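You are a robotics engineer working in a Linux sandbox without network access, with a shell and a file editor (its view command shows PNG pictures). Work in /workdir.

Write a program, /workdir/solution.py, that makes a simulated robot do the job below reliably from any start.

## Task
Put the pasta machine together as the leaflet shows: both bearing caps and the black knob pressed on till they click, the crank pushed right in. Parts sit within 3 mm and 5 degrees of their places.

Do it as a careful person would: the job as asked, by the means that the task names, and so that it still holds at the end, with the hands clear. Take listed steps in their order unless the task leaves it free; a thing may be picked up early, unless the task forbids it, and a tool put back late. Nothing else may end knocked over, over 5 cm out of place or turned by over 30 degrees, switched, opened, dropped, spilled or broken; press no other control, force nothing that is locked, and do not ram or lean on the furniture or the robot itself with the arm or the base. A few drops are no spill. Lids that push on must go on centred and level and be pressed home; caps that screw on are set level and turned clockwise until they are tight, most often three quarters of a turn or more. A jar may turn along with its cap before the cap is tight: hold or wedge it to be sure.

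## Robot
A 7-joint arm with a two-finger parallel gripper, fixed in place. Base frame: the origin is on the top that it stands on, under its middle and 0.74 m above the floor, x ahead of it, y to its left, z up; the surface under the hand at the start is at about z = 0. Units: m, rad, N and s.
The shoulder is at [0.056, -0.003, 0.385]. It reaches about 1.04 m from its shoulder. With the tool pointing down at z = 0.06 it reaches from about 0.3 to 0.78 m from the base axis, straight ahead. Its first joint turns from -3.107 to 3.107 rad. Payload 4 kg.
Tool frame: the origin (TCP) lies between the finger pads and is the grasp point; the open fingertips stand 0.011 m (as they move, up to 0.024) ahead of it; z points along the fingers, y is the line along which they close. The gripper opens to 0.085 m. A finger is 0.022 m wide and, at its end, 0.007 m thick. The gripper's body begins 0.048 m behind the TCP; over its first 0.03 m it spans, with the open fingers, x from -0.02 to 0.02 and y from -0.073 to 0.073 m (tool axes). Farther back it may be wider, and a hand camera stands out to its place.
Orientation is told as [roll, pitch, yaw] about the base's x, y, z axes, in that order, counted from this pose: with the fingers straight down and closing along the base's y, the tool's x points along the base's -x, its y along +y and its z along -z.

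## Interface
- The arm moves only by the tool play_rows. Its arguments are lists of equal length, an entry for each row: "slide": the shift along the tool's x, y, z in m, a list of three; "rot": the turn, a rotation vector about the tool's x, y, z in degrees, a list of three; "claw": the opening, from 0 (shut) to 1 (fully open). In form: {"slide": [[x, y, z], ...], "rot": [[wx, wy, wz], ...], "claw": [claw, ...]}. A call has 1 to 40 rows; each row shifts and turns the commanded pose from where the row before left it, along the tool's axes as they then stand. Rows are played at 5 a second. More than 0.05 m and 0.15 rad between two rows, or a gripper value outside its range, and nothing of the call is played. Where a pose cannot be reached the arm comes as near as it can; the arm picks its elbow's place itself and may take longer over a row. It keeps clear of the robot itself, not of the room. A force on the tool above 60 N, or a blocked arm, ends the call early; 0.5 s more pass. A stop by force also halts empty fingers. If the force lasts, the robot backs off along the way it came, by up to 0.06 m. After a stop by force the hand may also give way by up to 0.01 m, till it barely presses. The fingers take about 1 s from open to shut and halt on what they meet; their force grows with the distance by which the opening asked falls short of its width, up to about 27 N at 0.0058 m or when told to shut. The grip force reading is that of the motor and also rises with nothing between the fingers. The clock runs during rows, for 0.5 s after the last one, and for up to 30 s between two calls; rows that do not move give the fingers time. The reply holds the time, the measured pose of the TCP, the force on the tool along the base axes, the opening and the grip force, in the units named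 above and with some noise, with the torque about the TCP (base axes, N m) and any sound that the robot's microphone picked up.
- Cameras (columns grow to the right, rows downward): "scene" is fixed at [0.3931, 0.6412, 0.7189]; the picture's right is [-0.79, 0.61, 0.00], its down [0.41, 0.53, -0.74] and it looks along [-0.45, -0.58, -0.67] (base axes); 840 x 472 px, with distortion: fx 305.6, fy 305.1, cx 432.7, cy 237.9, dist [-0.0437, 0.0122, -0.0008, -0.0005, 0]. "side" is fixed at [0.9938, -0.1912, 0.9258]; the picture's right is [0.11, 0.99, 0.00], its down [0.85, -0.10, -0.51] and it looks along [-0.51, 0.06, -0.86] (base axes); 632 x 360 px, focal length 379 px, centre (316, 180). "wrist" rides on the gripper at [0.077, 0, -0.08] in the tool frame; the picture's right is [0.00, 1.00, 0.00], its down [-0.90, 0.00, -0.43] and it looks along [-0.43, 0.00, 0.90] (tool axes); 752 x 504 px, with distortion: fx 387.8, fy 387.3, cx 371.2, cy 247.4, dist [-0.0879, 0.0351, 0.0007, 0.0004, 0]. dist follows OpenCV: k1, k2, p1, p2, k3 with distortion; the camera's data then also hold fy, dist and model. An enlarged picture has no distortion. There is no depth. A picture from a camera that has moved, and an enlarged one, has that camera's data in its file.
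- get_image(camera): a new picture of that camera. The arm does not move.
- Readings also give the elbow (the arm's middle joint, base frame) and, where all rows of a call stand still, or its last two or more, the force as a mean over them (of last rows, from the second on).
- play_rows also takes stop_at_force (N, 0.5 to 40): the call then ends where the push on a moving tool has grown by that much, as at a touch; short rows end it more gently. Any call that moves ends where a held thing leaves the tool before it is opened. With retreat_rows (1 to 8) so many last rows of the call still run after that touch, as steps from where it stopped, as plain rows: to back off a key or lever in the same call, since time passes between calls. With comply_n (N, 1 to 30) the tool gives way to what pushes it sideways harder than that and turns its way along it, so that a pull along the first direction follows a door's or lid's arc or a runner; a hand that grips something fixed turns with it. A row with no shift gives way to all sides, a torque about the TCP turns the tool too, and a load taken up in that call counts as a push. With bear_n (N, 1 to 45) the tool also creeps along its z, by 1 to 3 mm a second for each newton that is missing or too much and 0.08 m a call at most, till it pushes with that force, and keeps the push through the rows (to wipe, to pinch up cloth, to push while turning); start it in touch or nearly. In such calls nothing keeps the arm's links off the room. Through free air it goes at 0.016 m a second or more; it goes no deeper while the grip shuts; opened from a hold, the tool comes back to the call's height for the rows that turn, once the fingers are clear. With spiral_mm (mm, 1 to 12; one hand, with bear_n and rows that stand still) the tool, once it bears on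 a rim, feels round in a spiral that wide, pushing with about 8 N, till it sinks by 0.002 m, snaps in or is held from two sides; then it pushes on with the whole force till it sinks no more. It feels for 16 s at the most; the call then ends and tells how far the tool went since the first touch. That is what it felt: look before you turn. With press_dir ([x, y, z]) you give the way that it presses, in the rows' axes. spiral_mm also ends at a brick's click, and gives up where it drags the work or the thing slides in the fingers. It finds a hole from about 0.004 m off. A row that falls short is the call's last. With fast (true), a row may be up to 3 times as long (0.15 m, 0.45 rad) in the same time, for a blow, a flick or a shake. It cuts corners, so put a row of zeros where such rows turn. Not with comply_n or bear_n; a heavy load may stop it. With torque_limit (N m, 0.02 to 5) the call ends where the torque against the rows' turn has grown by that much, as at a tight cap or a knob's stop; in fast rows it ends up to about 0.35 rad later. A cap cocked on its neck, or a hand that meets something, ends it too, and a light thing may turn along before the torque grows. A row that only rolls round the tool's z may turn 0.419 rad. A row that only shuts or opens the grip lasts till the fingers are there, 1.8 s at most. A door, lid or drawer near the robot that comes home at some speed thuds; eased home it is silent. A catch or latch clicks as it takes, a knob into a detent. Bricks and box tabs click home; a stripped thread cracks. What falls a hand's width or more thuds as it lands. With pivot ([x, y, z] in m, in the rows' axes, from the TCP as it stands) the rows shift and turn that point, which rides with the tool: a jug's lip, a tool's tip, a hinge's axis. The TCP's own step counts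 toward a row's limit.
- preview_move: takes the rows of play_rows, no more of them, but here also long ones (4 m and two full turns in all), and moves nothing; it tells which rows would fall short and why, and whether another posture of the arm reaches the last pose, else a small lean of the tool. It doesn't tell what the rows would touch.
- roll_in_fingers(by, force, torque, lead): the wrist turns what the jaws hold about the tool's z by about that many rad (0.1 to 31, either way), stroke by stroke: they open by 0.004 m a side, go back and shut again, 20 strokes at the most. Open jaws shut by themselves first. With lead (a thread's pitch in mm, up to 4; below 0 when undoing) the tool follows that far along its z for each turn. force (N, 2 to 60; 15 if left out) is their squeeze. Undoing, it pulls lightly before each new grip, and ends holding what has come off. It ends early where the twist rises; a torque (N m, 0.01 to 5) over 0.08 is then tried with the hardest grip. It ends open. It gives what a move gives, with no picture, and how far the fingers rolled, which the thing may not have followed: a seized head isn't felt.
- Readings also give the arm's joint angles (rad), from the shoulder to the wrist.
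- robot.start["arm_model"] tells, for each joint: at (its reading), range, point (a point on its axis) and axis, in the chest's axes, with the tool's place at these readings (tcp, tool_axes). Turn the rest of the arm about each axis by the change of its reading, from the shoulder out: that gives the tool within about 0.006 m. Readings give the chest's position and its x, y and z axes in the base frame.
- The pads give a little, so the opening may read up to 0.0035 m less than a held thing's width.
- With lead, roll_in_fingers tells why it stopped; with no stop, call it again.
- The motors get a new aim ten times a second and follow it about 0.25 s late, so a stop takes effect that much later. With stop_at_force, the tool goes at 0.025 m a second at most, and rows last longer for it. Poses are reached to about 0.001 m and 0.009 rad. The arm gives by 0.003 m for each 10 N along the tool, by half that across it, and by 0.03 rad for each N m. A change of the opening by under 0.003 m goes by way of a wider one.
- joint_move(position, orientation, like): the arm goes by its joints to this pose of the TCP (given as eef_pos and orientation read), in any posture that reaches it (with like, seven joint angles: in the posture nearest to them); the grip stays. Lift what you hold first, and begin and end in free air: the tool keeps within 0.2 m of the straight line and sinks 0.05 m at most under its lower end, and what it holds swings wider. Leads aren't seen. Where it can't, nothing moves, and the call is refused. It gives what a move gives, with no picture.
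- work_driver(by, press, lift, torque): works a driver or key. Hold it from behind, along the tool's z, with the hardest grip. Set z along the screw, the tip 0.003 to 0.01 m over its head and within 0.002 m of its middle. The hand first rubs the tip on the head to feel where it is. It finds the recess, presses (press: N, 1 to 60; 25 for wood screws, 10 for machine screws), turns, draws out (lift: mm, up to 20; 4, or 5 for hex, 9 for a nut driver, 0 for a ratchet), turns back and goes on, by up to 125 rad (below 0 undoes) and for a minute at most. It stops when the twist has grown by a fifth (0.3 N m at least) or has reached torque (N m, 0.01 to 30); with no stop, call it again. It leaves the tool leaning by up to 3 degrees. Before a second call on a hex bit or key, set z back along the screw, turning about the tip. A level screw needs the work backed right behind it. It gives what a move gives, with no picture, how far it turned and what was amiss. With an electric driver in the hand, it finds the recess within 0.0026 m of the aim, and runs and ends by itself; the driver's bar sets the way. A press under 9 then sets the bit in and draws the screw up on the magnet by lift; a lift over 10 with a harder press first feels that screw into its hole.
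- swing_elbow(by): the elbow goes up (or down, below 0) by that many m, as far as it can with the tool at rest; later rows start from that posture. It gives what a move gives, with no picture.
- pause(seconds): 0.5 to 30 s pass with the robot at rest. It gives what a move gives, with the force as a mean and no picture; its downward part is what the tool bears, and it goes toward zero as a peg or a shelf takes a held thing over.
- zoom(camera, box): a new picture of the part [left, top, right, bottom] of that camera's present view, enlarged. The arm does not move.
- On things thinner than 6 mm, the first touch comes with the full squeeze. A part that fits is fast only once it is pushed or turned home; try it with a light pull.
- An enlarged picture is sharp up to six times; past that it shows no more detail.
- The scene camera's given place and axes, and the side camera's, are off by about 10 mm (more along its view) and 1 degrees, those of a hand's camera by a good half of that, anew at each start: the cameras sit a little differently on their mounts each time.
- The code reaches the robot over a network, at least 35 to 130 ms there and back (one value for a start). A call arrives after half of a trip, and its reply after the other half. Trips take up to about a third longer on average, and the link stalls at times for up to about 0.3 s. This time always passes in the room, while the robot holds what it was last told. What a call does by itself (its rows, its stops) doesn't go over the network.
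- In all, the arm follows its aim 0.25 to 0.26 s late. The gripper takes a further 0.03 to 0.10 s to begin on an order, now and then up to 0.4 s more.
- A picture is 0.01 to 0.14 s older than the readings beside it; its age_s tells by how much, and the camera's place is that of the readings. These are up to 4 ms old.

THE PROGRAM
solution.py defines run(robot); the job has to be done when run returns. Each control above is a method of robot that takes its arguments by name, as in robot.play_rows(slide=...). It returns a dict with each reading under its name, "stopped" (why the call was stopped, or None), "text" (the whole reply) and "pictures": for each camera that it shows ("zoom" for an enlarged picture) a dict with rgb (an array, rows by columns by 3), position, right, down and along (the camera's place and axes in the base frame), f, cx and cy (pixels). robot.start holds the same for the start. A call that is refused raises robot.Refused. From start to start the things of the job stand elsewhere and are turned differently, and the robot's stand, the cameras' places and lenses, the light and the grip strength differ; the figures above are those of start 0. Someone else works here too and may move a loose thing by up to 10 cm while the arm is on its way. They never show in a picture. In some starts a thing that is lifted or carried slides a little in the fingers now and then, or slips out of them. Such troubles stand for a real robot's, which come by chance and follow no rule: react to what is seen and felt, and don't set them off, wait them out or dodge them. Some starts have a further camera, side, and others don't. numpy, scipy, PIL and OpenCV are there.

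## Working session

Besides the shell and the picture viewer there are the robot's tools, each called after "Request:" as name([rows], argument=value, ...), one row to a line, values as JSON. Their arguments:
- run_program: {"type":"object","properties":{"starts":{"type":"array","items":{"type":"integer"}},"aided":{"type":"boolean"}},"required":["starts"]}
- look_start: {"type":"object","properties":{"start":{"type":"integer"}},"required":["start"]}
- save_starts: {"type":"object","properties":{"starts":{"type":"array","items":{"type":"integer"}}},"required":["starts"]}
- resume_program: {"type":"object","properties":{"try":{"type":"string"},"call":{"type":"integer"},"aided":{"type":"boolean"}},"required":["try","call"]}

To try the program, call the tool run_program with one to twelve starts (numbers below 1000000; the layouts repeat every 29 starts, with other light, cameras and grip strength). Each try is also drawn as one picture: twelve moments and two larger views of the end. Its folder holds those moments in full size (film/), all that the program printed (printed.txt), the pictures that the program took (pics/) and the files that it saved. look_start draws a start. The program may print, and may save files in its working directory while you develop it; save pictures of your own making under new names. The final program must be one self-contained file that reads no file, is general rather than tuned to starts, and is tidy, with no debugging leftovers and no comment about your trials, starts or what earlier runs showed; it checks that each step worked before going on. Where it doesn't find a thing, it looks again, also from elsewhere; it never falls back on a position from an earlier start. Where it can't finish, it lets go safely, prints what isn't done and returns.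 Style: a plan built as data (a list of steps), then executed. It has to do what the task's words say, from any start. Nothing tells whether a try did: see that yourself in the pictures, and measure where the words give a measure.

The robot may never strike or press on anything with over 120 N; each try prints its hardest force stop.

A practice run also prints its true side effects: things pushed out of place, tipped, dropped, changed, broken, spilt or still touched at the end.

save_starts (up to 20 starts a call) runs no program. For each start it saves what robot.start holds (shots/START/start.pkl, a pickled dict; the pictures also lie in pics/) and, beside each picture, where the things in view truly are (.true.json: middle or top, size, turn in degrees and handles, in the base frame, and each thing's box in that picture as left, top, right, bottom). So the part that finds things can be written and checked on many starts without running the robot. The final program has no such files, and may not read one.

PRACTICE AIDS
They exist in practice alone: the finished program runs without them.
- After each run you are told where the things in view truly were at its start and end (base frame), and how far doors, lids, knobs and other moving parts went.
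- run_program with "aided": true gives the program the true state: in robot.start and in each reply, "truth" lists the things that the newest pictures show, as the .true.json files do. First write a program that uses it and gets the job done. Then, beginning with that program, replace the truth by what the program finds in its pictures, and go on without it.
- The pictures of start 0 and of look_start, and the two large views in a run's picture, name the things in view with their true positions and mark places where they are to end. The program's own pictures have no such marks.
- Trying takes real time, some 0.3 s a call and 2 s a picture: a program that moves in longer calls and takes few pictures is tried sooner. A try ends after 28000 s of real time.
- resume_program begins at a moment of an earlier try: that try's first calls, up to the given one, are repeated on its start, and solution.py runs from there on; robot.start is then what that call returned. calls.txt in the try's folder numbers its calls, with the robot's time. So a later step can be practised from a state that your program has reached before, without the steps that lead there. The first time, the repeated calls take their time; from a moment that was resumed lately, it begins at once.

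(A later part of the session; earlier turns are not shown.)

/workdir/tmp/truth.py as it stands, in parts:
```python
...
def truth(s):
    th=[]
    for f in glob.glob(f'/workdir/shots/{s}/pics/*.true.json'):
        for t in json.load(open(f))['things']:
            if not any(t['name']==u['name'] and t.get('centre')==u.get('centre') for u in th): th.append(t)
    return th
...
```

```bash
cd /workdir; for s in 7 6; do python3 -c "
import sys; sys.path.insert(0,'tmp')
from truth import truth
for t in truth($s): print(t)
"; echo; done; for s in $(seq 0 28); do python3 -c "
import sys; sys.path.insert(0,'tmp')
from truth import truth
th=truth($s)
print($s,len(th),[(t['name'],t.get('centre'),t.get('yaw')) for t in th if 'frame' in t['name'] or 'leaf' in t['name']])
"; done
```

```text
{'name': 'crumb tray', 'centre': [0.415, 0.103, 0.01], 'size': [0.148, 0.056, 0.02], 'yaw': 135.0, 'tilt': 0, 'foot_top_z': [0.0, 0.02], 'box': [149, -7, 288, 153]}
{'name': 'scraper', 'centre': [0.751, -0.246, 0.012], 'size': [0.182, 0.016, 0.024], 'yaw': 133.0, 'tilt': 0, 'foot_top_z': [0.0, 0.024], 'box': [-14, 302, 48, 379]}
{'name': 'steel roller', 'centre': [0.666, -0.322, 0.02], 'size': [0.025, 0.025, 0.182], 'yaw': 51.0, 'tilt': 90, 'foot_top_z': [0.007, 0.034]}
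{'name': 'scraper', 'centre': [0.716, -0.274, 0.012], 'size': [0.182, 0.016, 0.024], 'yaw': 138.0, 'tilt': 0, 'foot_top_z': [0.0, 0.024], 'box': [-14, 276, 12, 332]}
{'name': 'steel roller', 'centre': [0.629, -0.368, 0.02], 'size': [0.025, 0.025, 0.182], 'yaw': 51.0, 'tilt': 90, 'foot_top_z': [0.007, 0.034]}
{'name': 'hopper', 'centre': [0.586, -0.484, 0.023], 'size': [0.19, 0.054, 0.046], 'yaw': 146.0, 'tilt': 0, 'foot_top_z': [0.0, 0.046]}
{'name': 'hopper lid', 'centre': [0.325, 0.03, 0.017], 'size': [0.146, 0.056, 0.033], 'yaw': 129.0, 'tilt': 0, 'foot_top_z': [0.0, 0.033], 'box': [50, -11, 159, 56]}
{'name': 'noodle attachment', 'centre': [0.192, 0.022, 0.026], 'size': [0.2, 0.048, 0.051], 'yaw': 131.0, 'tilt': 0, 'foot_top_z': [0.0, 0.051]}
{'name': 'crank', 'centre': [0.158, -0.211, 0.009], 'size': [0.126, 0.022, 0.085], 'yaw': 167.0, 'tilt': 88, 'foot_top_z': [-0.009, 0.027]}
{'name': 'bearing cap', 'centre': [0.587, -0.059, 0.021], 'size': [0.016, 0.054, 0.042], 'yaw': -149.0, 'tilt': 0, 'foot_top_z': [0.0, 0.042], 'box': [74, 223, 124, 261]}
{'name': 'bearing cap', 'centre': [0.497, -0.025, 0.021], 'size': [0.016, 0.054, 0.042], 'yaw': -126.0, 'tilt': 0, 'foot_top_z': [0.0, 0.042], 'box': [86, 138, 129, 190]}
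{'name': 'gap knob', 'centre': [0.675, -0.142, 0.01], 'size': [0.032, 0.032, 0.02], 'yaw': -52.0, 'tilt': 0, 'foot_top_z': [0.0, 0.02], 'box': [45, 285, 80, 314]}

{'name': 'crumb tray', 'centre': [0.211, 0.336, 0.01], 'size': [0.148, 0.056, 0.02], 'yaw': -170.0, 'tilt': 0, 'foot_top_z': [0.0, 0.02]}
{'name': 'scraper', 'centre': [0.693, 0.378, 0.012], 'size': [0.182, 0.016, 0.024], 'yaw': 179.0, 'tilt': 0, 'foot_top_z': [0.0, 0.024], 'box': [526, 297, 553, 342]}
{'name': 'steel roller', 'centre': [0.687, 0.227, 0.02], 'size': [0.025, 0.025, 0.182], 'yaw': 98.0, 'tilt': 90, 'foot_top_z': [0.007, 0.034], 'box': [397, 302, 428, 417]}
{'name': 'scraper', 'centre': [0.687, 0.311, 0.012], 'size': [0.182, 0.016, 0.024], 'yaw': 169.0, 'tilt': 0, 'foot_top_z': [0.0, 0.024], 'box': [453, 293, 510, 417]}
{'name': 'steel roller', 'centre': [0.696, 0.168, 0.02], 'size': [0.025, 0.025, 0.182], 'yaw': 98.0, 'tilt': 90, 'foot_top_z': [0.007, 0.034], 'box': [344, 308, 382, 421]}
{'name': 'hopper', 'centre': [0.622, 0.039, 0.023], 'size': [0.19, 0.054, 0.046], 'yaw': 177.0, 'tilt': 0, 'foot_top_z': [0.0, 0.046], 'box': [215, 244, 277, 382]}
{'name': 'hopper lid', 'centre': [0.122, 0.251, 0.017], 'size': [0.146, 0.056, 0.033], 'yaw': -180.0, 'tilt': 0, 'foot_top_z': [0.0, 0.033]}
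{'name': 'noodle attachment', 'centre': [0.192, 0.157, 0.026], 'size': [0.2, 0.048, 0.051], 'yaw': 167.0, 'tilt': 0, 'foot_top_z': [0.0, 0.051]}
{'name': 'crank', 'centre': [0.286, -0.025, 0.009], 'size': [0.126, 0.022, 0.085], 'yaw': -148.0, 'tilt': 88, 'foot_top_z': [-0.009, 0.027], 'box': [83, -13, 223, 34]}
{'name': 'bearing cap', 'centre': [0.47, 0.345, 0.021], 'size': [0.016, 0.054, 0.042], 'yaw': -118.0, 'tilt': 0, 'foot_top_z': [0.0, 0.042], 'box': [517, 167, 567, 223]}
{'name': 'bearing cap', 'centre': [0.352, 0.318, 0.021], 'size': [0.016, 0.054, 0.042], 'yaw': -76.0, 'tilt': 0, 'foot_top_z': [0.0, 0.042], 'box': [515, 29, 548, 100]}
{'name': 'gap knob', 'centre': [0.54, 0.356, 0.01], 'size': [0.032, 0.032, 0.02], 'yaw': -4.0, 'tilt': 0, 'foot_top_z': [0.0, 0.02], 'box': [518, 236, 554, 270]}
{'name': 'pasta machine frame', 'centre': [0.444, 0.2, 0.058], 'size': [0.268, 0.16, 0.115], 'yaw': -180.0, 'tilt': 0, 'foot_top_z': [0.0, 0.115], 'box': [307, -9, 491, 327]}
{'name': 'roller rest', 'centre': [0.692, 0.198, 0.007], 'size': [0.126, 0.11, 0.013], 'yaw': -172.0, 'tilt': 0, 'foot_top_z': [0.0, 0.013], 'box': [337, 310, 436, 402]}
{'name': 'leaflet', 'centre': [0.642, -0.132, 0.133], 'size': [0.42, 0.193, 0.265], 'yaw': 173.0, 'tilt': 0, 'foot_top_z': [0.0, 0.265], 'box': [-15, 142, 215, 474]}

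0 14 [('leaflet', [0.394, -0.508, 0.133], 132.0), ('pasta machine frame', [0.455, -0.172, 0.058], 135.0)]
1 14 [('leaflet', [0.286, -0.475, 0.133], 137.0), ('pasta machine frame', [0.455, -0.173, 0.058], 135.0)]
2 14 [('pasta machine frame', [0.455, -0.172, 0.058], 135.0)]
3 13 [('pasta machine frame', [0.455, -0.173, 0.058], 135.0)]
4 13 [('pasta machine frame', [0.455, -0.172, 0.058], 135.0)]
5 13 [('pasta machine frame', [0.455, -0.173, 0.058], 135.0)]
6 15 [('pasta machine frame', [0.444, 0.2, 0.058], -180.0), ('leaflet', [0.642, -0.132, 0.133], 173.0)]
7 12 []
8 13 [('pasta machine frame', [0.455, -0.172, 0.058], 135.0)]
9 13 [('pasta machine frame', [0.455, -0.173, 0.058], 135.0)]
10 13 [('pasta machine frame', [0.455, -0.172, 0.058], 135.0)]
11 14 [('leaflet', [0.288, -0.508, 0.133], 132.0), ('pasta machine frame', [0.455, -0.172, 0.058], 135.0)]
12 14 [('leaflet', [0.31, -0.501, 0.133], 133.0), ('pasta machine frame', [0.455, -0.172, 0.058], 135.0)]
13 14 [('leaflet', [0.388, -0.554, 0.133], 130.0), ('pasta machine frame', [0.455, -0.172, 0.058], 135.0)]
14 12 []
15 15 [('pasta machine frame', [0.455, -0.172, 0.058], 135.0), ('leaflet', [0.349, -0.539, 0.133], 144.0)]
16 13 [('pasta machine frame', [0.455, -0.173, 0.058], 135.0)]
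17 14 [('pasta machine frame', [0.455, -0.172, 0.058], 135.0), ('leaflet', [0.369, -0.581, 0.133], 137.0)]
18 13 [('pasta machine frame', [0.455, -0.173, 0.058], 135.0)]
19 15 [('pasta machine frame', [0.455, -0.172, 0.058], 135.0), ('leaflet', [0.333, -0.57, 0.133], 134.0)]
20 12 []
21 15 [('pasta machine frame', [0.455, -0.172, 0.058], 135.0), ('leaflet', [0.405, -0.588, 0.133], 130.0)]
22 12 []
23 13 [('pasta machine frame', [0.455, -0.172, 0.058], 135.0)]
24 13 [('pasta machine frame', [0.455, -0.172, 0.058], 135.0)]
25 12 []
26 12 []
27 15 [('pasta machine frame', [0.455, -0.173, 0.058], 135.0), ('leaflet', [0.388, -0.51, 0.133], 134.0)]
28 15 [('pasta machine frame', [0.491, -0.137, 0.058], 135.0), ('leaflet', [0.492, -0.554, 0.133], 142.0)]
```

View /workdir/runs/003_start5/pics/000_scene.png

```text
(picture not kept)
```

```bash
cd /workdir; cat > solution.py <<'E'
import numpy as np, cv2, pickle
from scipy.spatial.transform import Rotation as Rot
R0=np.diag([-1.,1,-1])
def run(robot):
    print([m for m in dir(robot) if not m.startswith('_')])
    for t in robot.start.get('truth',[]): print(t)
    r=robot.zoom(camera='scene', box=[170,140,330,250])
    print(r['text']); print({k:(v.shape if k=='rgb' else v) for k,v in r['pictures']['zoom'].items()})
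    # wrist camera facing the leaflet
    def look(cam, target, up=(0,0,1), flip=False):
        cam=np.array(cam,float); a=np.array(target,float)-cam; a/=np.linalg.norm(a)
        right=np.cross(a,up); right/=np.linalg.norm(right)
        if flip: right=-right
        down=np.cross(a,right)
        C=np.array([right,down,a]).T
        Ct=np.array([[0,1,0],[-0.9022,0,-0.4313],[-0.4313,0,0.9022]]).T
        R=C@Ct.T
        p=cam-R@np.array([0.077,0,-0.08])
        e=Rot.from_matrix(R@R0).as_euler('xyz')
        return p,e
    c=np.array([0.394,-0.508,0.133]); n=np.array([0.743,0.669,0])
    for flip in (True,False):
        p,e=look(c+0.33*n+[0,0,0.27],c+0.03*n,flip=flip)
        print(p,e)
        try:
            r=robot.joint_move(position=list(p),orientation=list(e))
            print(r['text'])
            break
        except robot.Refused as ex: print('refused',ex)
    r=robot.get_image(camera='wrist'); print(r['text'])
    for i in range(3):
        for j in range(3):
            x=150+i*150; y=100+j*100
            r=robot.zoom(camera='wrist', box=[x-15,y-10,x+165,y+110])
    print(r['text']); print({k:(v.shape if k=='rgb' else v) for k,v in r['pictures']['zoom'].items()})
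E
```

```text
(no output)
```

Request:
run_program(starts=[0], aided=true)

```text
start 0: the program ran to its end; ended at 11 s after 12 calls; force stops 0; side effects: none; picture: runs/004_start0/film.png
truly, at the start (base frame, m): crumb tray middle [0.391, 0.101, 0.01], turned 142.0 degrees; scraper middle [0.745, -0.231, 0.012], turned 124.0 degrees; steel roller middle [0.66, -0.338, 0.02], turned 40.0 degrees; scraper middle [0.703, -0.27, 0.012], turned 138.0 degrees; steel roller middle [0.615, -0.376, 0.02], turned 40.0 degrees; hopper middle [0.582, -0.459, 0.023], turned 129.0 degrees; hopper lid middle [0.325, 0.04, 0.017], turned 143.0 degrees; noodle attachment middle [0.223, 0.017, 0.026], turned 130.0 degrees; crank middle [0.187, -0.269, 0.009], turned 138.0 degrees; bearing cap middle [0.545, -0.098, 0.021], turned -151.0 degrees; bearing cap middle [0.571, -0.031, 0.021], turned -151.0 degrees; gap knob middle [0.623, -0.089, 0.01], turned -47.0 degrees; leaflet middle [0.394, -0.508, 0.133], turned 132.0 degrees; pasta machine frame middle [0.455, -0.172, 0.058], turned 135.0 degrees
truly, at the end (base frame, m): crumb tray middle [0.391, 0.101, 0.01], turned 142.0 degrees; scraper middle [0.745, -0.231, 0.012], turned 124.0 degrees; steel roller middle [0.66, -0.338, 0.02], turned 40.0 degrees; scraper middle [0.703, -0.27, 0.012], turned 138.0 degrees; steel roller middle [0.615, -0.376, 0.02], turned 40.0 degrees; hopper middle [0.582, -0.459, 0.023], turned 129.0 degrees; hopper lid middle [0.325, 0.04, 0.017], turned 143.0 degrees; noodle attachment middle [0.223, 0.017, 0.026], turned 130.0 degrees; crank middle [0.187, -0.269, 0.009], turned 138.0 degrees; bearing cap middle [0.545, -0.098, 0.021], turned -151.0 degrees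; bearing cap middle [0.571, -0.031, 0.021], turned -151.0 degrees; gap knob middle [0.623, -0.089, 0.01], turned -47.0 degrees; leaflet middle [0.394, -0.508, 0.133], turned 132.0 degrees; roller rest middle [0.638, -0.357, 0.007], turned 130.0 degrees; pasta machine frame middle [0.455, -0.172, 0.058], turned 135.0 degrees
'name': 'steel roller', 'centre': [0.615, -0.376, 0.02], 'size': [0.025, 0.025, 0.182], 'yaw': 40.0, 'tilt': 90, 'foot_top_z': [0.007, 0.034]}
{'name': 'hopper', 'centre': [0.582, -0.459, 0.023], 'size': [0.19, 0.054, 0.046], 'yaw': 129.0, 'tilt': 0, 'foot_top_z': [0.0, 0.046]}
{'name': 'hopper lid', 'centre': [0.325, 0.04, 0.017], 'size': [0.146, 0.056, 0.033], 'yaw': 143.0, 'tilt': 0, 'foot_top_z': [0.0, 0.033]}
{'name': 'noodle attachment', 'centre': [0.223, 0.017, 0.026], 'size': [0.2, 0.048, 0.051], 'yaw': 130.0, 'tilt': 0, 'foot_top_z': [0.0, 0.051]}
{'name': 'crank', 'centre': [0.187, -0.269, 0.009], 'size': [0.126, 0.022, 0.085], 'yaw': 138.0, 'tilt': 88, 'foot_top_z': [-0.009, 0.027]}
{'name': 'bearing cap', 'centre': [0.545, -0.098, 0.021], 'size': [0.016, 0.054, 0.042], 'yaw': -151.0, 'tilt': 0, 'foot_top_z': [0.0, 0.042]}
{'name': 'bearing cap', 'centre': [0.571, -0.031, 0.021], 'size': [0.016, 0.054, 0.042], 'yaw': -151.0, 'tilt': 0, 'foot_top_z': [0.0, 0.042]}
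{'name': 'gap knob', 'centre': [0.623, -0.089, 0.01], 'size': [0.032, 0.032, 0.02], 'yaw': -47.0, 'tilt': 0, 'foot_top_z': [0.0, 0.02]}
{'name': 'leaflet', 'centre': [0.394, -0.508, 0.133], 'size': [0.42, 0.193, 0.265], 'yaw': 132.0, 'tilt': 0, 'foot_top_z': [0.0, 0.265]}
{'name': 'pasta machine frame', 'centre': [0.455, -0.172, 0.058], 'size': [0.268, 0.16, 0.115], 'yaw': 135.0, 'tilt': 0, 'foot_top_z': [0.0, 0.115]}
4.19 times; it has an f, cx and cy of its own
{'position': array([0.3931, 0.6412, 0.7189]), 'right': array([-0.7903,  0.6128,  0.    ]), 'down': array([ 0.4131,  0.5328, -0.7386]), 'along': array([-0.4526, -0.5837, -0.6741]), 'f': 1280.5, 'cx': 1201.8, 'cy': 421.4, 'age_s': 0.103, 'rgb': (475, 840, 3)}
[ 0.56359791 -0.3552934   0.35848013] [ 2.22044605e-16 -3.91947356e-01 -2.40855452e+00]
time_s: 10.7
eef_pos: [0.5639, -0.3552, 0.3587]
orientation: [0.002, -0.392, -2.407]
contact_force: [-0.9, 0.4, 0.6]
torque: [-0.04, 0.01, 0.02]
finger_gap: 0.0851
grasp_force: 0.0
joint angles: [-0.368, 0.934, 0.248, 0.613, 0.178, 1.728, 1.283]
elbow: [0.3747, -0.1272, 0.6317]
chest position: [-0.0, -0.0001, 0.3848]
chest axes: [[1.0, 0.0, 0.0], [0.0, 1.0, 0.0], [0.0, 0.0, 1.0]]
taken
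3.96 times; it has an f, cx and cy of its own
{'position': array([ 0.6398, -0.2864,  0.4029]), 'right': array([ 0.6708, -0.7416,  0.0034]), 'down': array([-0.4983, -0.4473,  0.7427]), 'along': array([-0.5494, -0.4999, -0.6696]), 'f': 1536.6, 'cx': -253.7, 'cy': -168.7, 'age_s': 0.106, 'rgb': (503, 752, 3)}
```

```bash
cd /workdir; ls -R runs/004_start0; cat runs/004_start0/printed.txt | head -30; cat runs/004_start0/calls.txt
```

```text
runs/004_start0:
calls.txt
film
film.png
pics
printed.txt
solution.py

runs/004_start0/film:
00_0s.png
01_0s.png
02_0s.png
03_11s.png
04_11s.png
05_11s.png
06_11s.png
07_11s.png
08_11s.png
09_11s.png
10_11s.png
11_11s.png

runs/004_start0/pics:
000_scene.json
000_scene.png
000_side.json
000_side.png
000_wrist.json
000_wrist.png
001_zoom.json
001_zoom.png
004_wrist.json
004_wrist.png
005_zoom.json
005_zoom.png
006_zoom.json
006_zoom.png
007_zoom.json
007_zoom.png
008_zoom.json
008_zoom.png
009_zoom.json
009_zoom.png
010_zoom.json
010_zoom.png
011_zoom.json
011_zoom.png
012_zoom.json
012_zoom.png
013_zoom.json
013_zoom.png
['Refused', 'start']
{'name': 'crumb tray', 'centre': [0.391, 0.101, 0.01], 'size': [0.148, 0.056, 0.02], 'yaw': 142.0, 'tilt': 0, 'foot_top_z': [0.0, 0.02]}
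{'name': 'scraper', 'centre': [0.745, -0.231, 0.012], 'size': [0.182, 0.016, 0.024], 'yaw': 124.0, 'tilt': 0, 'foot_top_z': [0.0, 0.024]}
{'name': 'steel roller', 'centre': [0.66, -0.338, 0.02], 'size': [0.025, 0.025, 0.182], 'yaw': 40.0, 'tilt': 90, 'foot_top_z': [0.007, 0.034]}
{'name': 'scraper', 'centre': [0.703, -0.27, 0.012], 'size': [0.182, 0.016, 0.024], 'yaw': 138.0, 'tilt': 0, 'foot_top_z': [0.0, 0.024]}
{'name': 'steel roller', 'centre': [0.615, -0.376, 0.02], 'size': [0.025, 0.025, 0.182], 'yaw': 40.0, 'tilt': 90, 'foot_top_z': [0.007, 0.034]}
{'name': 'hopper', 'centre': [0.582, -0.459, 0.023], 'size': [0.19, 0.054, 0.046], 'yaw': 129.0, 'tilt': 0, 'foot_top_z': [0.0, 0.046]}
{'name': 'hopper lid', 'centre': [0.325, 0.04, 0.017], 'size': [0.146, 0.056, 0.033], 'yaw': 143.0, 'tilt': 0, 'foot_top_z': [0.0, 0.033]}
{'name': 'noodle attachment', 'centre': [0.223, 0.017, 0.026], 'size': [0.2, 0.048, 0.051], 'yaw': 130.0, 'tilt': 0, 'foot_top_z': [0.0, 0.051]}
{'name': 'crank', 'centre': [0.187, -0.269, 0.009], 'size': [0.126, 0.022, 0.085], 'yaw': 138.0, 'tilt': 88, 'foot_top_z': [-0.009, 0.027]}
{'name': 'bearing cap', 'centre': [0.545, -0.098, 0.021], 'size': [0.016, 0.054, 0.042], 'yaw': -151.0, 'tilt': 0, 'foot_top_z': [0.0, 0.042]}
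{'name': 'bearing cap', 'centre': [0.571, -0.031, 0.021], 'size': [0.016, 0.054, 0.042], 'yaw': -151.0, 'tilt': 0, 'foot_top_z': [0.0, 0.042]}
{'name': 'gap knob', 'centre': [0.623, -0.089, 0.01], 'size': [0.032, 0.032, 0.02], 'yaw': -47.0, 'tilt': 0, 'foot_top_z': [0.0, 0.02]}
{'name': 'leaflet', 'centre': [0.394, -0.508, 0.133], 'size': [0.42, 0.193, 0.265], 'yaw': 132.0, 'tilt': 0, 'foot_top_z': [0.0, 0.265]}
{'name': 'pasta machine frame', 'centre': [0.455, -0.172, 0.058], 'size': [0.268, 0.16, 0.115], 'yaw': 135.0, 'tilt': 0, 'foot_top_z': [0.0, 0.115]}
4.19 times; it has an f, cx and cy of its own
{'position': array([0.3931, 0.6412, 0.7189]), 'right': array([-0.7903,  0.6128,  0.    ]), 'down': array([ 0.4131,  0.5328, -0.7386]), 'along': array([-0.4526, -0.5837, -0.6741]), 'f': 1280.5, 'cx': 1201.8, 'cy': 421.4, 'age_s': 0.103, 'rgb': (475, 840, 3)}
[ 0.56359791 -0.3552934   0.35848013] [ 2.22044605e-16 -3.91947356e-01 -2.40855452e+00]
time_s: 10.7
eef_pos: [0.5639, -0.3552, 0.3587]
orientation: [0.002, -0.392, -2.407]
contact_force: [-0.9, 0.4, 0.6]
torque: [-0.04, 0.01, 0.02]
finger_gap: 0.0851
grasp_force: 0.0
joint angles: [-0.368, 0.934, 0.248, 0.613, 0.178, 1.728, 1.283]
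elbow: [0.3747, -0.1272, 0.6317]
chest position: [-0.0, -0.0001, 0.3848]
chest axes: [[1.0, 0.0, 0.0], [0.0, 1.0, 0.0], [0.0, 0.0, 1.0]]
taken
1 0.1 s zoom
2 10.7 s joint_move
3 10.8 s get_image
4 10.8 s zoom
5 10.9 s zoom
6 11.0 s zoom
7 11.0 s zoom
8 11.1 s zoom
9 11.2 s zoom
10 11.2 s zoom
11 11.3 s zoom
12 11.4 s zoom
```

View /workdir/runs/004_start0/pics/004_wrist.png

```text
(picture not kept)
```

View /workdir/runs/004_start0/film.png

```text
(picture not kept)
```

```bash
cd /workdir; cat > tmp/leaf.py <<'E'
import cv2, json, numpy as np
big=np.zeros((504*4,752*4,3),np.uint8)
for i in range(5,14):
    j=json.load(open(f'runs/004_start0/pics/{i:03d}_zoom.json')); im=cv2.imread(f'runs/004_start0/pics/{i:03d}_zoom.png')
    s=387.8*4/j['f']
    M=np.array([[s,0,371.2*4-s*j['cx']],[0,s,247.4*4-s*j['cy']]])
    w=cv2.warpAffine(im,M,big.shape[1::-1],flags=cv2.INTER_CUBIC); m=cv2.warpAffine(np.ones(im.shape[:2],np.uint8),M,big.shape[1::-1],flags=cv2.INTER_NEAREST)
    m=cv2.erode(m,np.ones((5,5)))
    big[m>0]=w[m>0]
big=big[500:1640,640:2300][::-1,::-1]
big=np.clip(big*1.6,0,255).astype(np.uint8)
cv2.imwrite('tmp/leaf.png',big)
E
python3 tmp/leaf.py
```

```text
(no output)
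```

View /workdir/tmp/leaf.png

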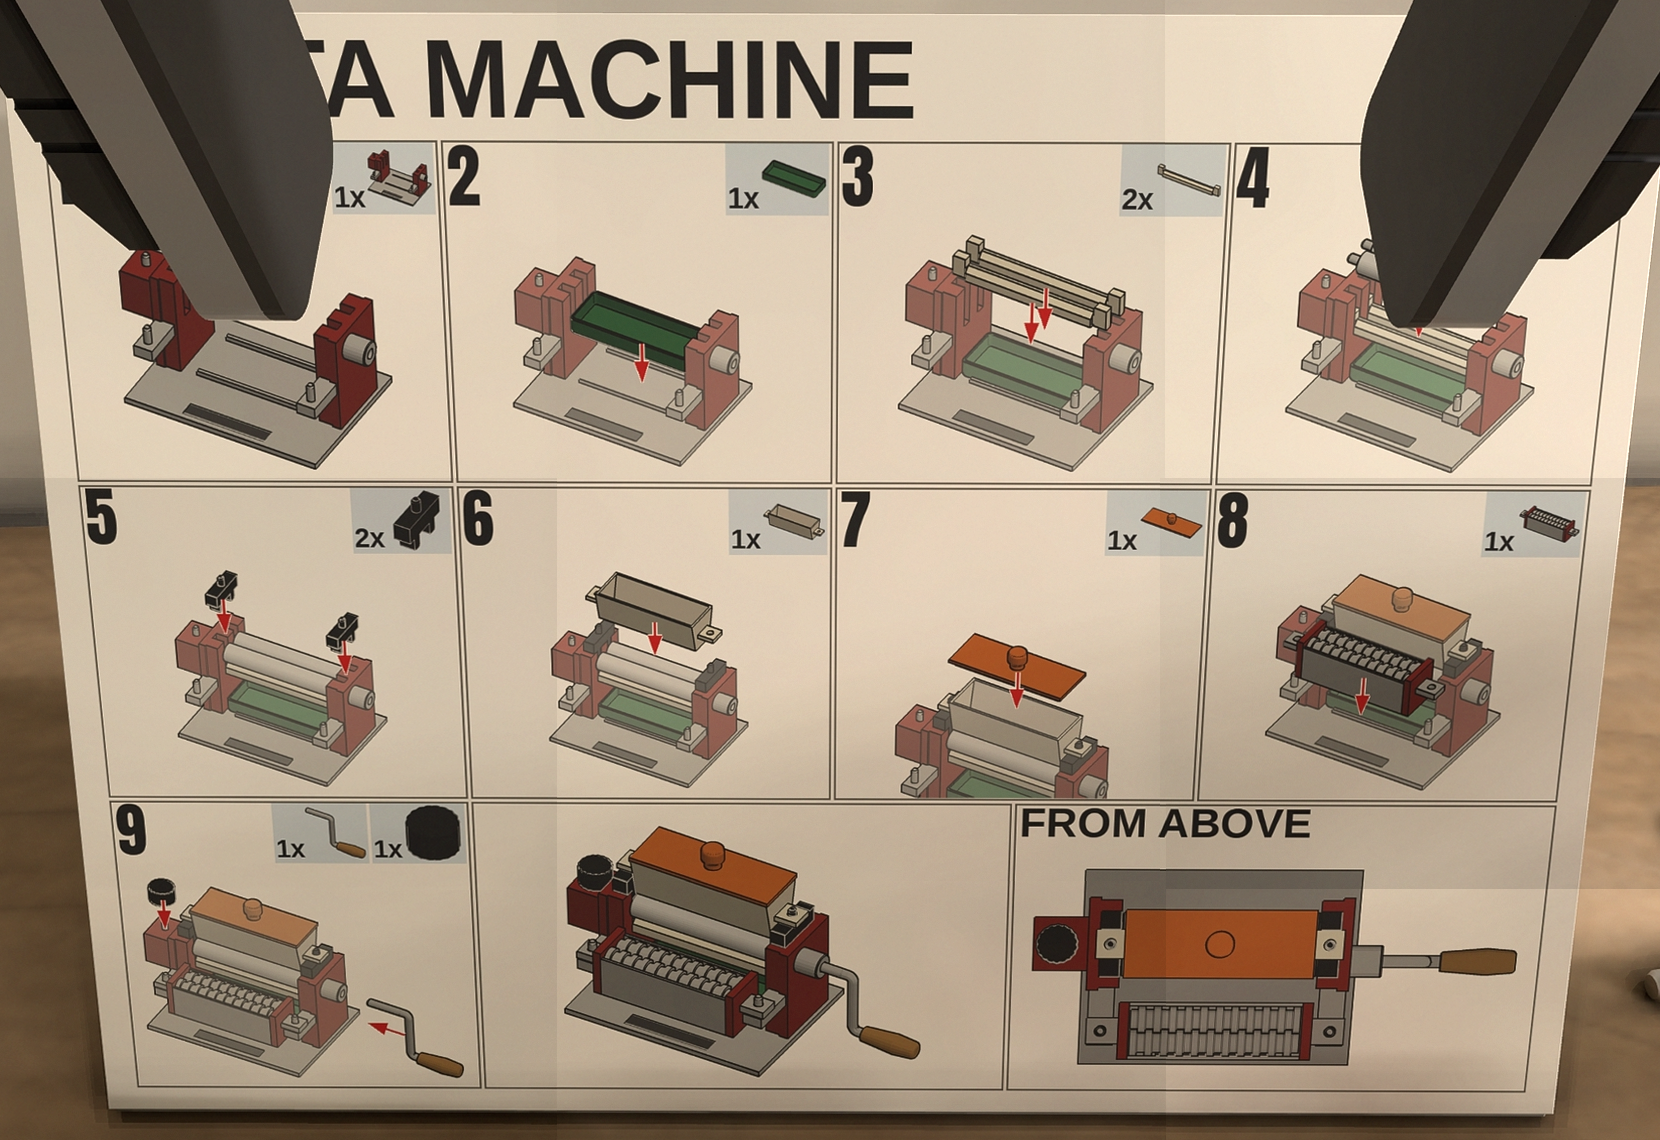

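```bash
cd /workdir; python3 - <<'E'
import pickle, numpy as np
from scipy.spatial.transform import Rotation as Rot
np.set_printoptions(precision=4,suppress=True,linewidth=200)
R0=np.diag([-1.,1,-1])
for s in range(0,29,3):
    d=pickle.load(open(f'shots/{s}/start.pkl','rb')); w=d['pictures']['wrist']
    R=Rot.from_euler('xyz',d['orientation']).as_matrix()@R0
    Ra=np.array(d['arm_model']['tool_axes']).T
    print(s,R.T@(w['position']-d['eef_pos']), R.T@w['right'],R.T@w['along'], w['f'],w['fy'],w['cx'],w['cy'],w['dist'], np.array(d['arm_model']['tcp'])+d['chest position']-d['eef_pos'])
E
mkdir -p dev; cat > dev/base.py <<'E'
import numpy as np, cv2, pickle, time
from scipy.spatial.transform import Rotation as Rot
np.set_printoptions(precision=4,suppress=True,linewidth=200)
R0=np.diag([-1.,1,-1])
def Rz(a): return Rot.from_euler('z',a).as_matrix()
def pose_of(r): return np.array(r['eef_pos'],float), Rot.from_euler('xyz',r['orientation']).as_matrix()@R0
class Arm:
    def __init__(s,robot):
        s.robot=robot; s.r=robot.start; s.claw=1.0; s.log=[]
    def pose(s): return pose_of(s.r)
    def rows(s,path,step=0.03,turn=0.13):
        p,R=s.pose(); sl=[];ro=[]
        for p1,R1 in path:
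            w=Rot.from_matrix(R.T@R1).as_rotvec()
            n=max(1,int(np.ceil(max(np.linalg.norm(p1-p)/step,np.linalg.norm(w)/turn))))
            d=(p1-p)/n; dR=Rot.from_rotvec(w/n).as_matrix()
            for i in range(n):
                sl.append([float(v) for v in R.T@d]); ro.append([float(v) for v in np.degrees(w/n)]); R=R@dR
            p=p1
        return sl,ro
    def move(s,*path,step=0.03,**kw):
        sl,ro=s.rows(path,step)
        for i in range(0,len(sl),40):
            s.r=s.robot.play_rows(slide=sl[i:i+40],rot=ro[i:i+40],claw=[s.claw]*len(sl[i:i+40]),**kw)
            if s.r['stopped']: print('STOP',s.r['stopped']); break
        p,R=s.pose()
        return p-path[-1][0], Rot.from_matrix(R@path[-1][1].T).as_rotvec()
    def grip(s,c,n=1):
        s.claw=c
        s.r=s.robot.play_rows(slide=[[0,0,0]]*n,rot=[[0,0,0]]*n,claw=[c]*n); return s.r
    def shot(s,tag,pts=None,cam='wrist',full=True):
        if full:
            r=s.robot.get_image(camera=cam); s.pic=r['pictures'][cam]
            s.log.append((tag,'full',s.pose(),s.pic))
        if pts is not None:
            c=s.pic; C=np.array([c['right'],c['down'],c['along']]); q=(np.array(pts)-c['position'])@C.T
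            u=q[:,:2]/q[:,2:]*c['f']+[c['cx'],c['cy']]
            H,W=c['rgb'].shape[:2]
            box=[max(0,int(u[:,0].min())),max(0,int(u[:,1].min())),min(W,int(u[:,0].max())),min(H,int(u[:,1].max()))]
            try:
                r=s.robot.zoom(camera=cam,box=box); s.log.append((tag,'zoom',s.pose(),r['pictures']['zoom']))
            except s.robot.Refused as e: print('zoom refused',e)
    def save(s,name='log.pkl'): pickle.dump(s.log,open(name,'wb'))
CAM_P=np.array([0.0761,0.0007,-0.0797])
CAM_R=np.array([[0,1,0],[-0.9022,0,-0.4313],[-0.4313,0,0.9022]]).T
def view(target,az,tilt,dist):
    "camera looks at target from azimuth az, tilt from vertical; tool x (camera side) points to az"
    d=np.array([np.cos(az),np.sin(az),0])
    along=-d*np.sin(tilt)+np.array([0,0,-1.])*np.cos(tilt)
    right=np.array([-np.sin(az),np.cos(az),0])*-1
    down=np.cross(along,right)
    R=np.array([right,down,along]).T@CAM_R.T
    U,_,V=np.linalg.svd(R); R=U@V
    return np.array(target)-along*dist-R@CAM_P,R
def corners(c,size,yaw):
    g=np.array([[x,y,z] for x in(-.5,.5) for y in(-.5,.5) for z in(-.5,.5)])*size
    return g@Rz(yaw).T+c
E
cat > dev/e1.py <<'E'
def run(robot):
    A=Arm(robot)
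    c=np.array([0.455,-0.172,0.0]); fy=np.radians(135); F=Rz(fy)
    def L(*v): return c+F@np.array(v,float)
    print(view(L(0,0,0.05),np.pi,np.radians(25.55),0.3))
    p,R=A.pose()
    # azimuth of the camera side in the base frame; the dead zone is near 156 deg
    seq=[(200,25),(225,0),(225,25),(225,45),(270,30),(315,0),(315,25),(315,50),(360,35),(405,0),(405,25),(405,55),(450,40),(480,45),(495,0),(495,25),(495,55)]
    first=True
    for az,tilt in seq:
        p1,R1=view(L(0,0,0.05),np.radians(az),np.radians(tilt),0.33)
        if first: A.move((p+[0.1,0.1,0],R)); first=False
        e=A.move((p1,R1)); print(az,tilt,p1,e,A.r['joint angles'])
        A.shot(f'frame {az} {tilt}',corners(L(0,0,0.058),[0.28,0.17,0.12],fy))
        A.shot(f'knobside {az} {tilt}',corners(L(-0.09,-0.01,0.08),[0.09,0.11,0.08],fy),full=False)
        A.shot(f'crankside {az} {tilt}',corners(L(0.10,-0.01,0.08),[0.08,0.11,0.08],fy),full=False)
    A.save()
E
cat dev/base.py dev/e1.py > solution.py
```

```text
0 [ 0.0761  0.0007 -0.0797] [0.0022 1.     0.0015] [-0.4313 -0.0005  0.9022] 387.8 387.3 371.2 247.4 [-0.0879  0.0351  0.0007  0.0004  0.    ] [ 0.0001 -0.0001  0.0001]
3 [ 0.0775  0.     -0.0799] [0.0004 1.     0.0015] [-0.4297 -0.0011  0.903 ] 387.8 387.3 371.2 247.4 [-0.0879  0.0351  0.0007  0.0004  0.    ] [0.     0.     0.0002]
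6 [ 0.0766 -0.0006 -0.0796] [-0.0009  1.     -0.0011] [-0.4309  0.0006  0.9024] 387.8 387.3 371.2 247.4 [-0.0879  0.0351  0.0007  0.0004  0.    ] [ 0.0001  0.     -0.    ]
9 [ 0.076  -0.0003 -0.0798] [0.0005 1.     0.0002] [-0.4302  0.0001  0.9027] 387.8 387.3 371.2 247.4 [-0.0879  0.0351  0.0007  0.0004  0.    ] [ 0.     -0.0001  0.    ]
12 [ 0.0768 -0.0011 -0.0801] [0.0012 1.     0.0008] [-0.4301 -0.0003  0.9028] 387.8 387.3 371.2 247.4 [-0.0879  0.0351  0.0007  0.0004  0.    ] [-0.0002  0.0001  0.0001]
15 [ 0.0768  0.0012 -0.0796] [ 0.0004  1.     -0.0007] [-0.4288  0.0008  0.9034] 387.8 387.3 371.2 247.4 [-0.0879  0.0351  0.0007  0.0004  0.    ] [0.0002 0.     0.    ]
18 [ 0.076   0.001  -0.0774] [-0.0019  1.      0.0006] [-0.43   -0.0014  0.9028] 387.8 387.3 371.2 247.4 [-0.0879  0.0351  0.0007  0.0004  0.    ] [-0.0002  0.0001 -0.0001]
21 [ 0.0776 -0.0003 -0.0799] [-0.0023  1.     -0.0015] [-0.4315  0.0004  0.9021] 387.8 387.3 371.2 247.4 [-0.0879  0.0351  0.0007  0.0004  0.    ] [-0.0004 -0.0001  0.0001]
24 [ 0.0773  0.0005 -0.0799] [-0.0001  1.     -0.0001] [-0.4295  0.0001  0.9031] 387.8 387.3 371.2 247.4 [-0.0879  0.0351  0.0007  0.0004  0.    ] [ 0.0001 -0.0004 -0.    ]
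27 [ 0.0772  0.0008 -0.0799] [ 0.0017  1.     -0.0007] [-0.4297  0.0014  0.903 ] 387.8 387.3 371.2 247.4 [-0.0879  0.0351  0.0007  0.0004  0.    ] [-0.0003 -0.0002  0.0002]
```

Request:
run_program(starts=[0])

```text
start 0: the program ran to its end; ended at 36 s after 86 calls; force stops 0; side effects: none; picture: runs/005_start0/film.png
truly, at the start (base frame, m): crumb tray middle [0.391, 0.101, 0.01], turned 142.0 degrees; scraper middle [0.745, -0.231, 0.012], turned 124.0 degrees; steel roller middle [0.66, -0.338, 0.02], turned 40.0 degrees; scraper middle [0.703, -0.27, 0.012], turned 138.0 degrees; steel roller middle [0.615, -0.376, 0.02], turned 40.0 degrees; hopper middle [0.582, -0.459, 0.023], turned 129.0 degrees; hopper lid middle [0.325, 0.04, 0.017], turned 143.0 degrees; noodle attachment middle [0.223, 0.017, 0.026], turned 130.0 degrees; crank middle [0.187, -0.269, 0.009], turned 138.0 degrees; bearing cap middle [0.545, -0.098, 0.021], turned -151.0 degrees; bearing cap middle [0.571, -0.031, 0.021], turned -151.0 degrees; gap knob middle [0.623, -0.089, 0.01], turned -47.0 degrees; leaflet middle [0.394, -0.508, 0.133], turned 132.0 degrees; pasta machine frame middle [0.455, -0.172, 0.058], turned 135.0 degrees
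truly, at the end (base frame, m): crumb tray middle [0.391, 0.101, 0.01], turned 142.0 degrees; scraper middle [0.745, -0.231, 0.012], turned 124.0 degrees; steel roller middle [0.66, -0.338, 0.02], turned 40.0 degrees; scraper middle [0.703, -0.27, 0.012], turned 138.0 degrees; steel roller middle [0.615, -0.376, 0.02], turned 40.0 degrees; hopper middle [0.582, -0.459, 0.023], turned 129.0 degrees; hopper lid middle [0.325, 0.04, 0.017], turned 143.0 degrees; noodle attachment middle [0.223, 0.017, 0.026], turned 130.0 degrees; crank middle [0.187, -0.269, 0.009], turned 138.0 degrees; bearing cap middle [0.545, -0.098, 0.021], turned -151.0 degrees; bearing cap middle [0.571, -0.031, 0.021], turned -151.0 degrees; gap knob middle [0.623, -0.089, 0.01], turned -47.0 degrees; pasta machine frame middle [0.455, -0.172, 0.058], turned 135.0 degrees
97 -0.1483  0.2753] (array([-0.0013, -0.0023,  0.0005]), array([-0.0011, -0.0066, -0.0008])) [-0.173, 0.637, -0.099, 1.499, 0.407, 1.325, -2.44]
225 25 [ 0.4101 -0.2178  0.2687] (array([ 0.0001,  0.001 , -0.0003]), array([ 0.0026,  0.0031, -0.0014])) [-0.721, 0.421, -0.234, 1.822, 0.129, 0.918, -1.93]
225 45 [ 0.36   -0.268   0.2335] (array([ 0.0014, -0.0002, -0.    ]), array([ 0.0018, -0.0018, -0.0004])) [-1.26, 0.527, -0.386, 1.897, -0.206, 0.808, -1.292]
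270 30 [ 0.4557 -0.2549  0.2622] (array([-0.0006,  0.0003, -0.001 ]), array([-0.0027,  0.009 ,  0.0039])) [-0.88, 0.6, -0.422, 1.583, 0.199, 1.054, -1.152]
315 0 [ 0.4313 -0.1473  0.2753] (array([ 0.0001,  0.0012, -0.0012]), array([-0.0022, -0.0022, -0.0022])) [-0.52, 0.225, -0.389, 2.25, 0.871, 0.456, -1.382]
315 25 [ 0.5008 -0.2169  0.2687] (array([-0.0004, -0.    ,  0.001 ]), array([ 0.004 , -0.0031, -0.0001])) [-0.866, 0.649, -0.667, 1.555, 0.438, 1.079, -0.693]
315 50 [ 0.5619 -0.2779  0.2211] (array([ 0.0001,  0.0007, -0.0004]), array([-0.0008, -0.0059, -0.0038])) [-0.686, 1.211, -0.578, 0.557, 0.374, 1.843, -0.41]
360 35 [ 0.5561 -0.1713  0.2542] (array([-0.0012, -0.0008,  0.0013]), array([-0.002 ,  0.0081,  0.0019])) [-0.658, 0.88, -0.749, 1.227, 0.574, 1.421, -0.079]
405 0 [ 0.4303 -0.1957  0.2753] (array([ 0.0008, -0.0006, -0.0003]), array([ 0.0025, -0.0089,  0.003 ])) [-1.604, 0.885, -1.365, 1.88, 0.572, 0.894, 0.887]
405 25 [ 0.4999 -0.1262  0.2687] (array([ 0.0012, -0.0013, -0.0003]), array([-0.0011,  0.011 , -0.0068])) [-0.894, 0.735, -1.026, 1.646, 0.67, 1.159, 0.475]
405 55 [ 0.5711 -0.0549  0.2073] (array([-0.0014,  0.001 , -0.0012]), array([ 0.0015, -0.0027,  0.0057])) [-0.215, 1.073, -0.724, 1.103, 0.833, 1.677, 0.293]
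450 40 [ 0.4543 -0.0535  0.2446] (array([-0.0004,  0.0006, -0.0001]), array([-0.0008, -0.0077,  0.0058])) [-0.651, 0.7, -1.094, 1.922, 0.948, 1.182, 0.691]
480 45 [ 0.3869 -0.0554  0.2335] (array([ 0.0001, -0.0003,  0.0009]), array([-0.0014,  0.0014, -0.0075])) [-0.77, 0.595, -1.237, 2.283, 1.154, 1.023, 0.852]
495 0 [ 0.4787 -0.1967  0.2753] (array([-0.    ,  0.0004,  0.0003]), array([ 0.0061, -0.0003,  0.0002])) [-0.993, 1.157, -1.332, 1.15, 0.742, 1.815, 2.22]
495 25 [ 0.4092 -0.1271  0.2687] (array([ 0.0017,  0.0003, -0.0021]), array([-0.0096,  0.0031, -0.0015])) [-1.196, 0.853, -1.466, 1.923, 0.901, 1.274, 1.775]
495 55 [ 0.3379 -0.0559  0.2073] (array([ 0.0129, -0.0118,  0.0121]), array([0.0659, 0.0685, 0.0005])) [-0.873, 0.759, -1.492, 2.531, 1.426, 1.185, 0.73]
```

```bash
cd /workdir; ls runs; cat runs/*5_start0/printed.txt
```

```text
003_start5
004_start0
005_start0
(array([ 0.4017, -0.1727,  0.241 ]), array([[-1.,  0., -0.],
       [ 0.,  1.,  0.],
       [ 0., -0., -1.]]))
200 25 [ 0.395  -0.1946  0.2687] (array([0.001 , 0.0012, 0.0002]), array([-0.0008,  0.0023, -0.0001])) [-0.611, 0.365, -0.122, 1.899, 0.066, 0.89, -2.337]
225 0 [ 0.4797 -0.1483  0.2753] (array([-0.0013, -0.0023,  0.0005]), array([-0.0011, -0.0066, -0.0008])) [-0.173, 0.637, -0.099, 1.499, 0.407, 1.325, -2.44]
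225 25 [ 0.4101 -0.2178  0.2687] (array([ 0.0001,  0.001 , -0.0003]), array([ 0.0026,  0.0031, -0.0014])) [-0.721, 0.421, -0.234, 1.822, 0.129, 0.918, -1.93]
225 45 [ 0.36   -0.268   0.2335] (array([ 0.0014, -0.0002, -0.    ]), array([ 0.0018, -0.0018, -0.0004])) [-1.26, 0.527, -0.386, 1.897, -0.206, 0.808, -1.292]
270 30 [ 0.4557 -0.2549  0.2622] (array([-0.0006,  0.0003, -0.001 ]), array([-0.0027,  0.009 ,  0.0039])) [-0.88, 0.6, -0.422, 1.583, 0.199, 1.054, -1.152]
315 0 [ 0.4313 -0.1473  0.2753] (array([ 0.0001,  0.0012, -0.0012]), array([-0.0022, -0.0022, -0.0022])) [-0.52, 0.225, -0.389, 2.25, 0.871, 0.456, -1.382]
315 25 [ 0.5008 -0.2169  0.2687] (array([-0.0004, -0.    ,  0.001 ]), array([ 0.004 , -0.0031, -0.0001])) [-0.866, 0.649, -0.667, 1.555, 0.438, 1.079, -0.693]
315 50 [ 0.5619 -0.2779  0.2211] (array([ 0.0001,  0.0007, -0.0004]), array([-0.0008, -0.0059, -0.0038])) [-0.686, 1.211, -0.578, 0.557, 0.374, 1.843, -0.41]
360 35 [ 0.5561 -0.1713  0.2542] (array([-0.0012, -0.0008,  0.0013]), array([-0.002 ,  0.0081,  0.0019])) [-0.658, 0.88, -0.749, 1.227, 0.574, 1.421, -0.079]
405 0 [ 0.4303 -0.1957  0.2753] (array([ 0.0008, -0.0006, -0.0003]), array([ 0.0025, -0.0089,  0.003 ])) [-1.604, 0.885, -1.365, 1.88, 0.572, 0.894, 0.887]
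405 25 [ 0.4999 -0.1262  0.2687] (array([ 0.0012, -0.0013, -0.0003]), array([-0.0011,  0.011 , -0.0068])) [-0.894, 0.735, -1.026, 1.646, 0.67, 1.159, 0.475]
405 55 [ 0.5711 -0.0549  0.2073] (array([-0.0014,  0.001 , -0.0012]), array([ 0.0015, -0.0027,  0.0057])) [-0.215, 1.073, -0.724, 1.103, 0.833, 1.677, 0.293]
450 40 [ 0.4543 -0.0535  0.2446] (array([-0.0004,  0.0006, -0.0001]), array([-0.0008, -0.0077,  0.0058])) [-0.651, 0.7, -1.094, 1.922, 0.948, 1.182, 0.691]
480 45 [ 0.3869 -0.0554  0.2335] (array([ 0.0001, -0.0003,  0.0009]), array([-0.0014,  0.0014, -0.0075])) [-0.77, 0.595, -1.237, 2.283, 1.154, 1.023, 0.852]
495 0 [ 0.4787 -0.1967  0.2753] (array([-0.    ,  0.0004,  0.0003]), array([ 0.0061, -0.0003,  0.0002])) [-0.993, 1.157, -1.332, 1.15, 0.742, 1.815, 2.22]
495 25 [ 0.4092 -0.1271  0.2687] (array([ 0.0017,  0.0003, -0.0021]), array([-0.0096,  0.0031, -0.0015])) [-1.196, 0.853, -1.466, 1.923, 0.901, 1.274, 1.775]
495 55 [ 0.3379 -0.0559  0.2073] (array([ 0.0129, -0.0118,  0.0121]), array([0.0659, 0.0685, 0.0005])) [-0.873, 0.759, -1.492, 2.531, 1.426, 1.185, 0.73]
```

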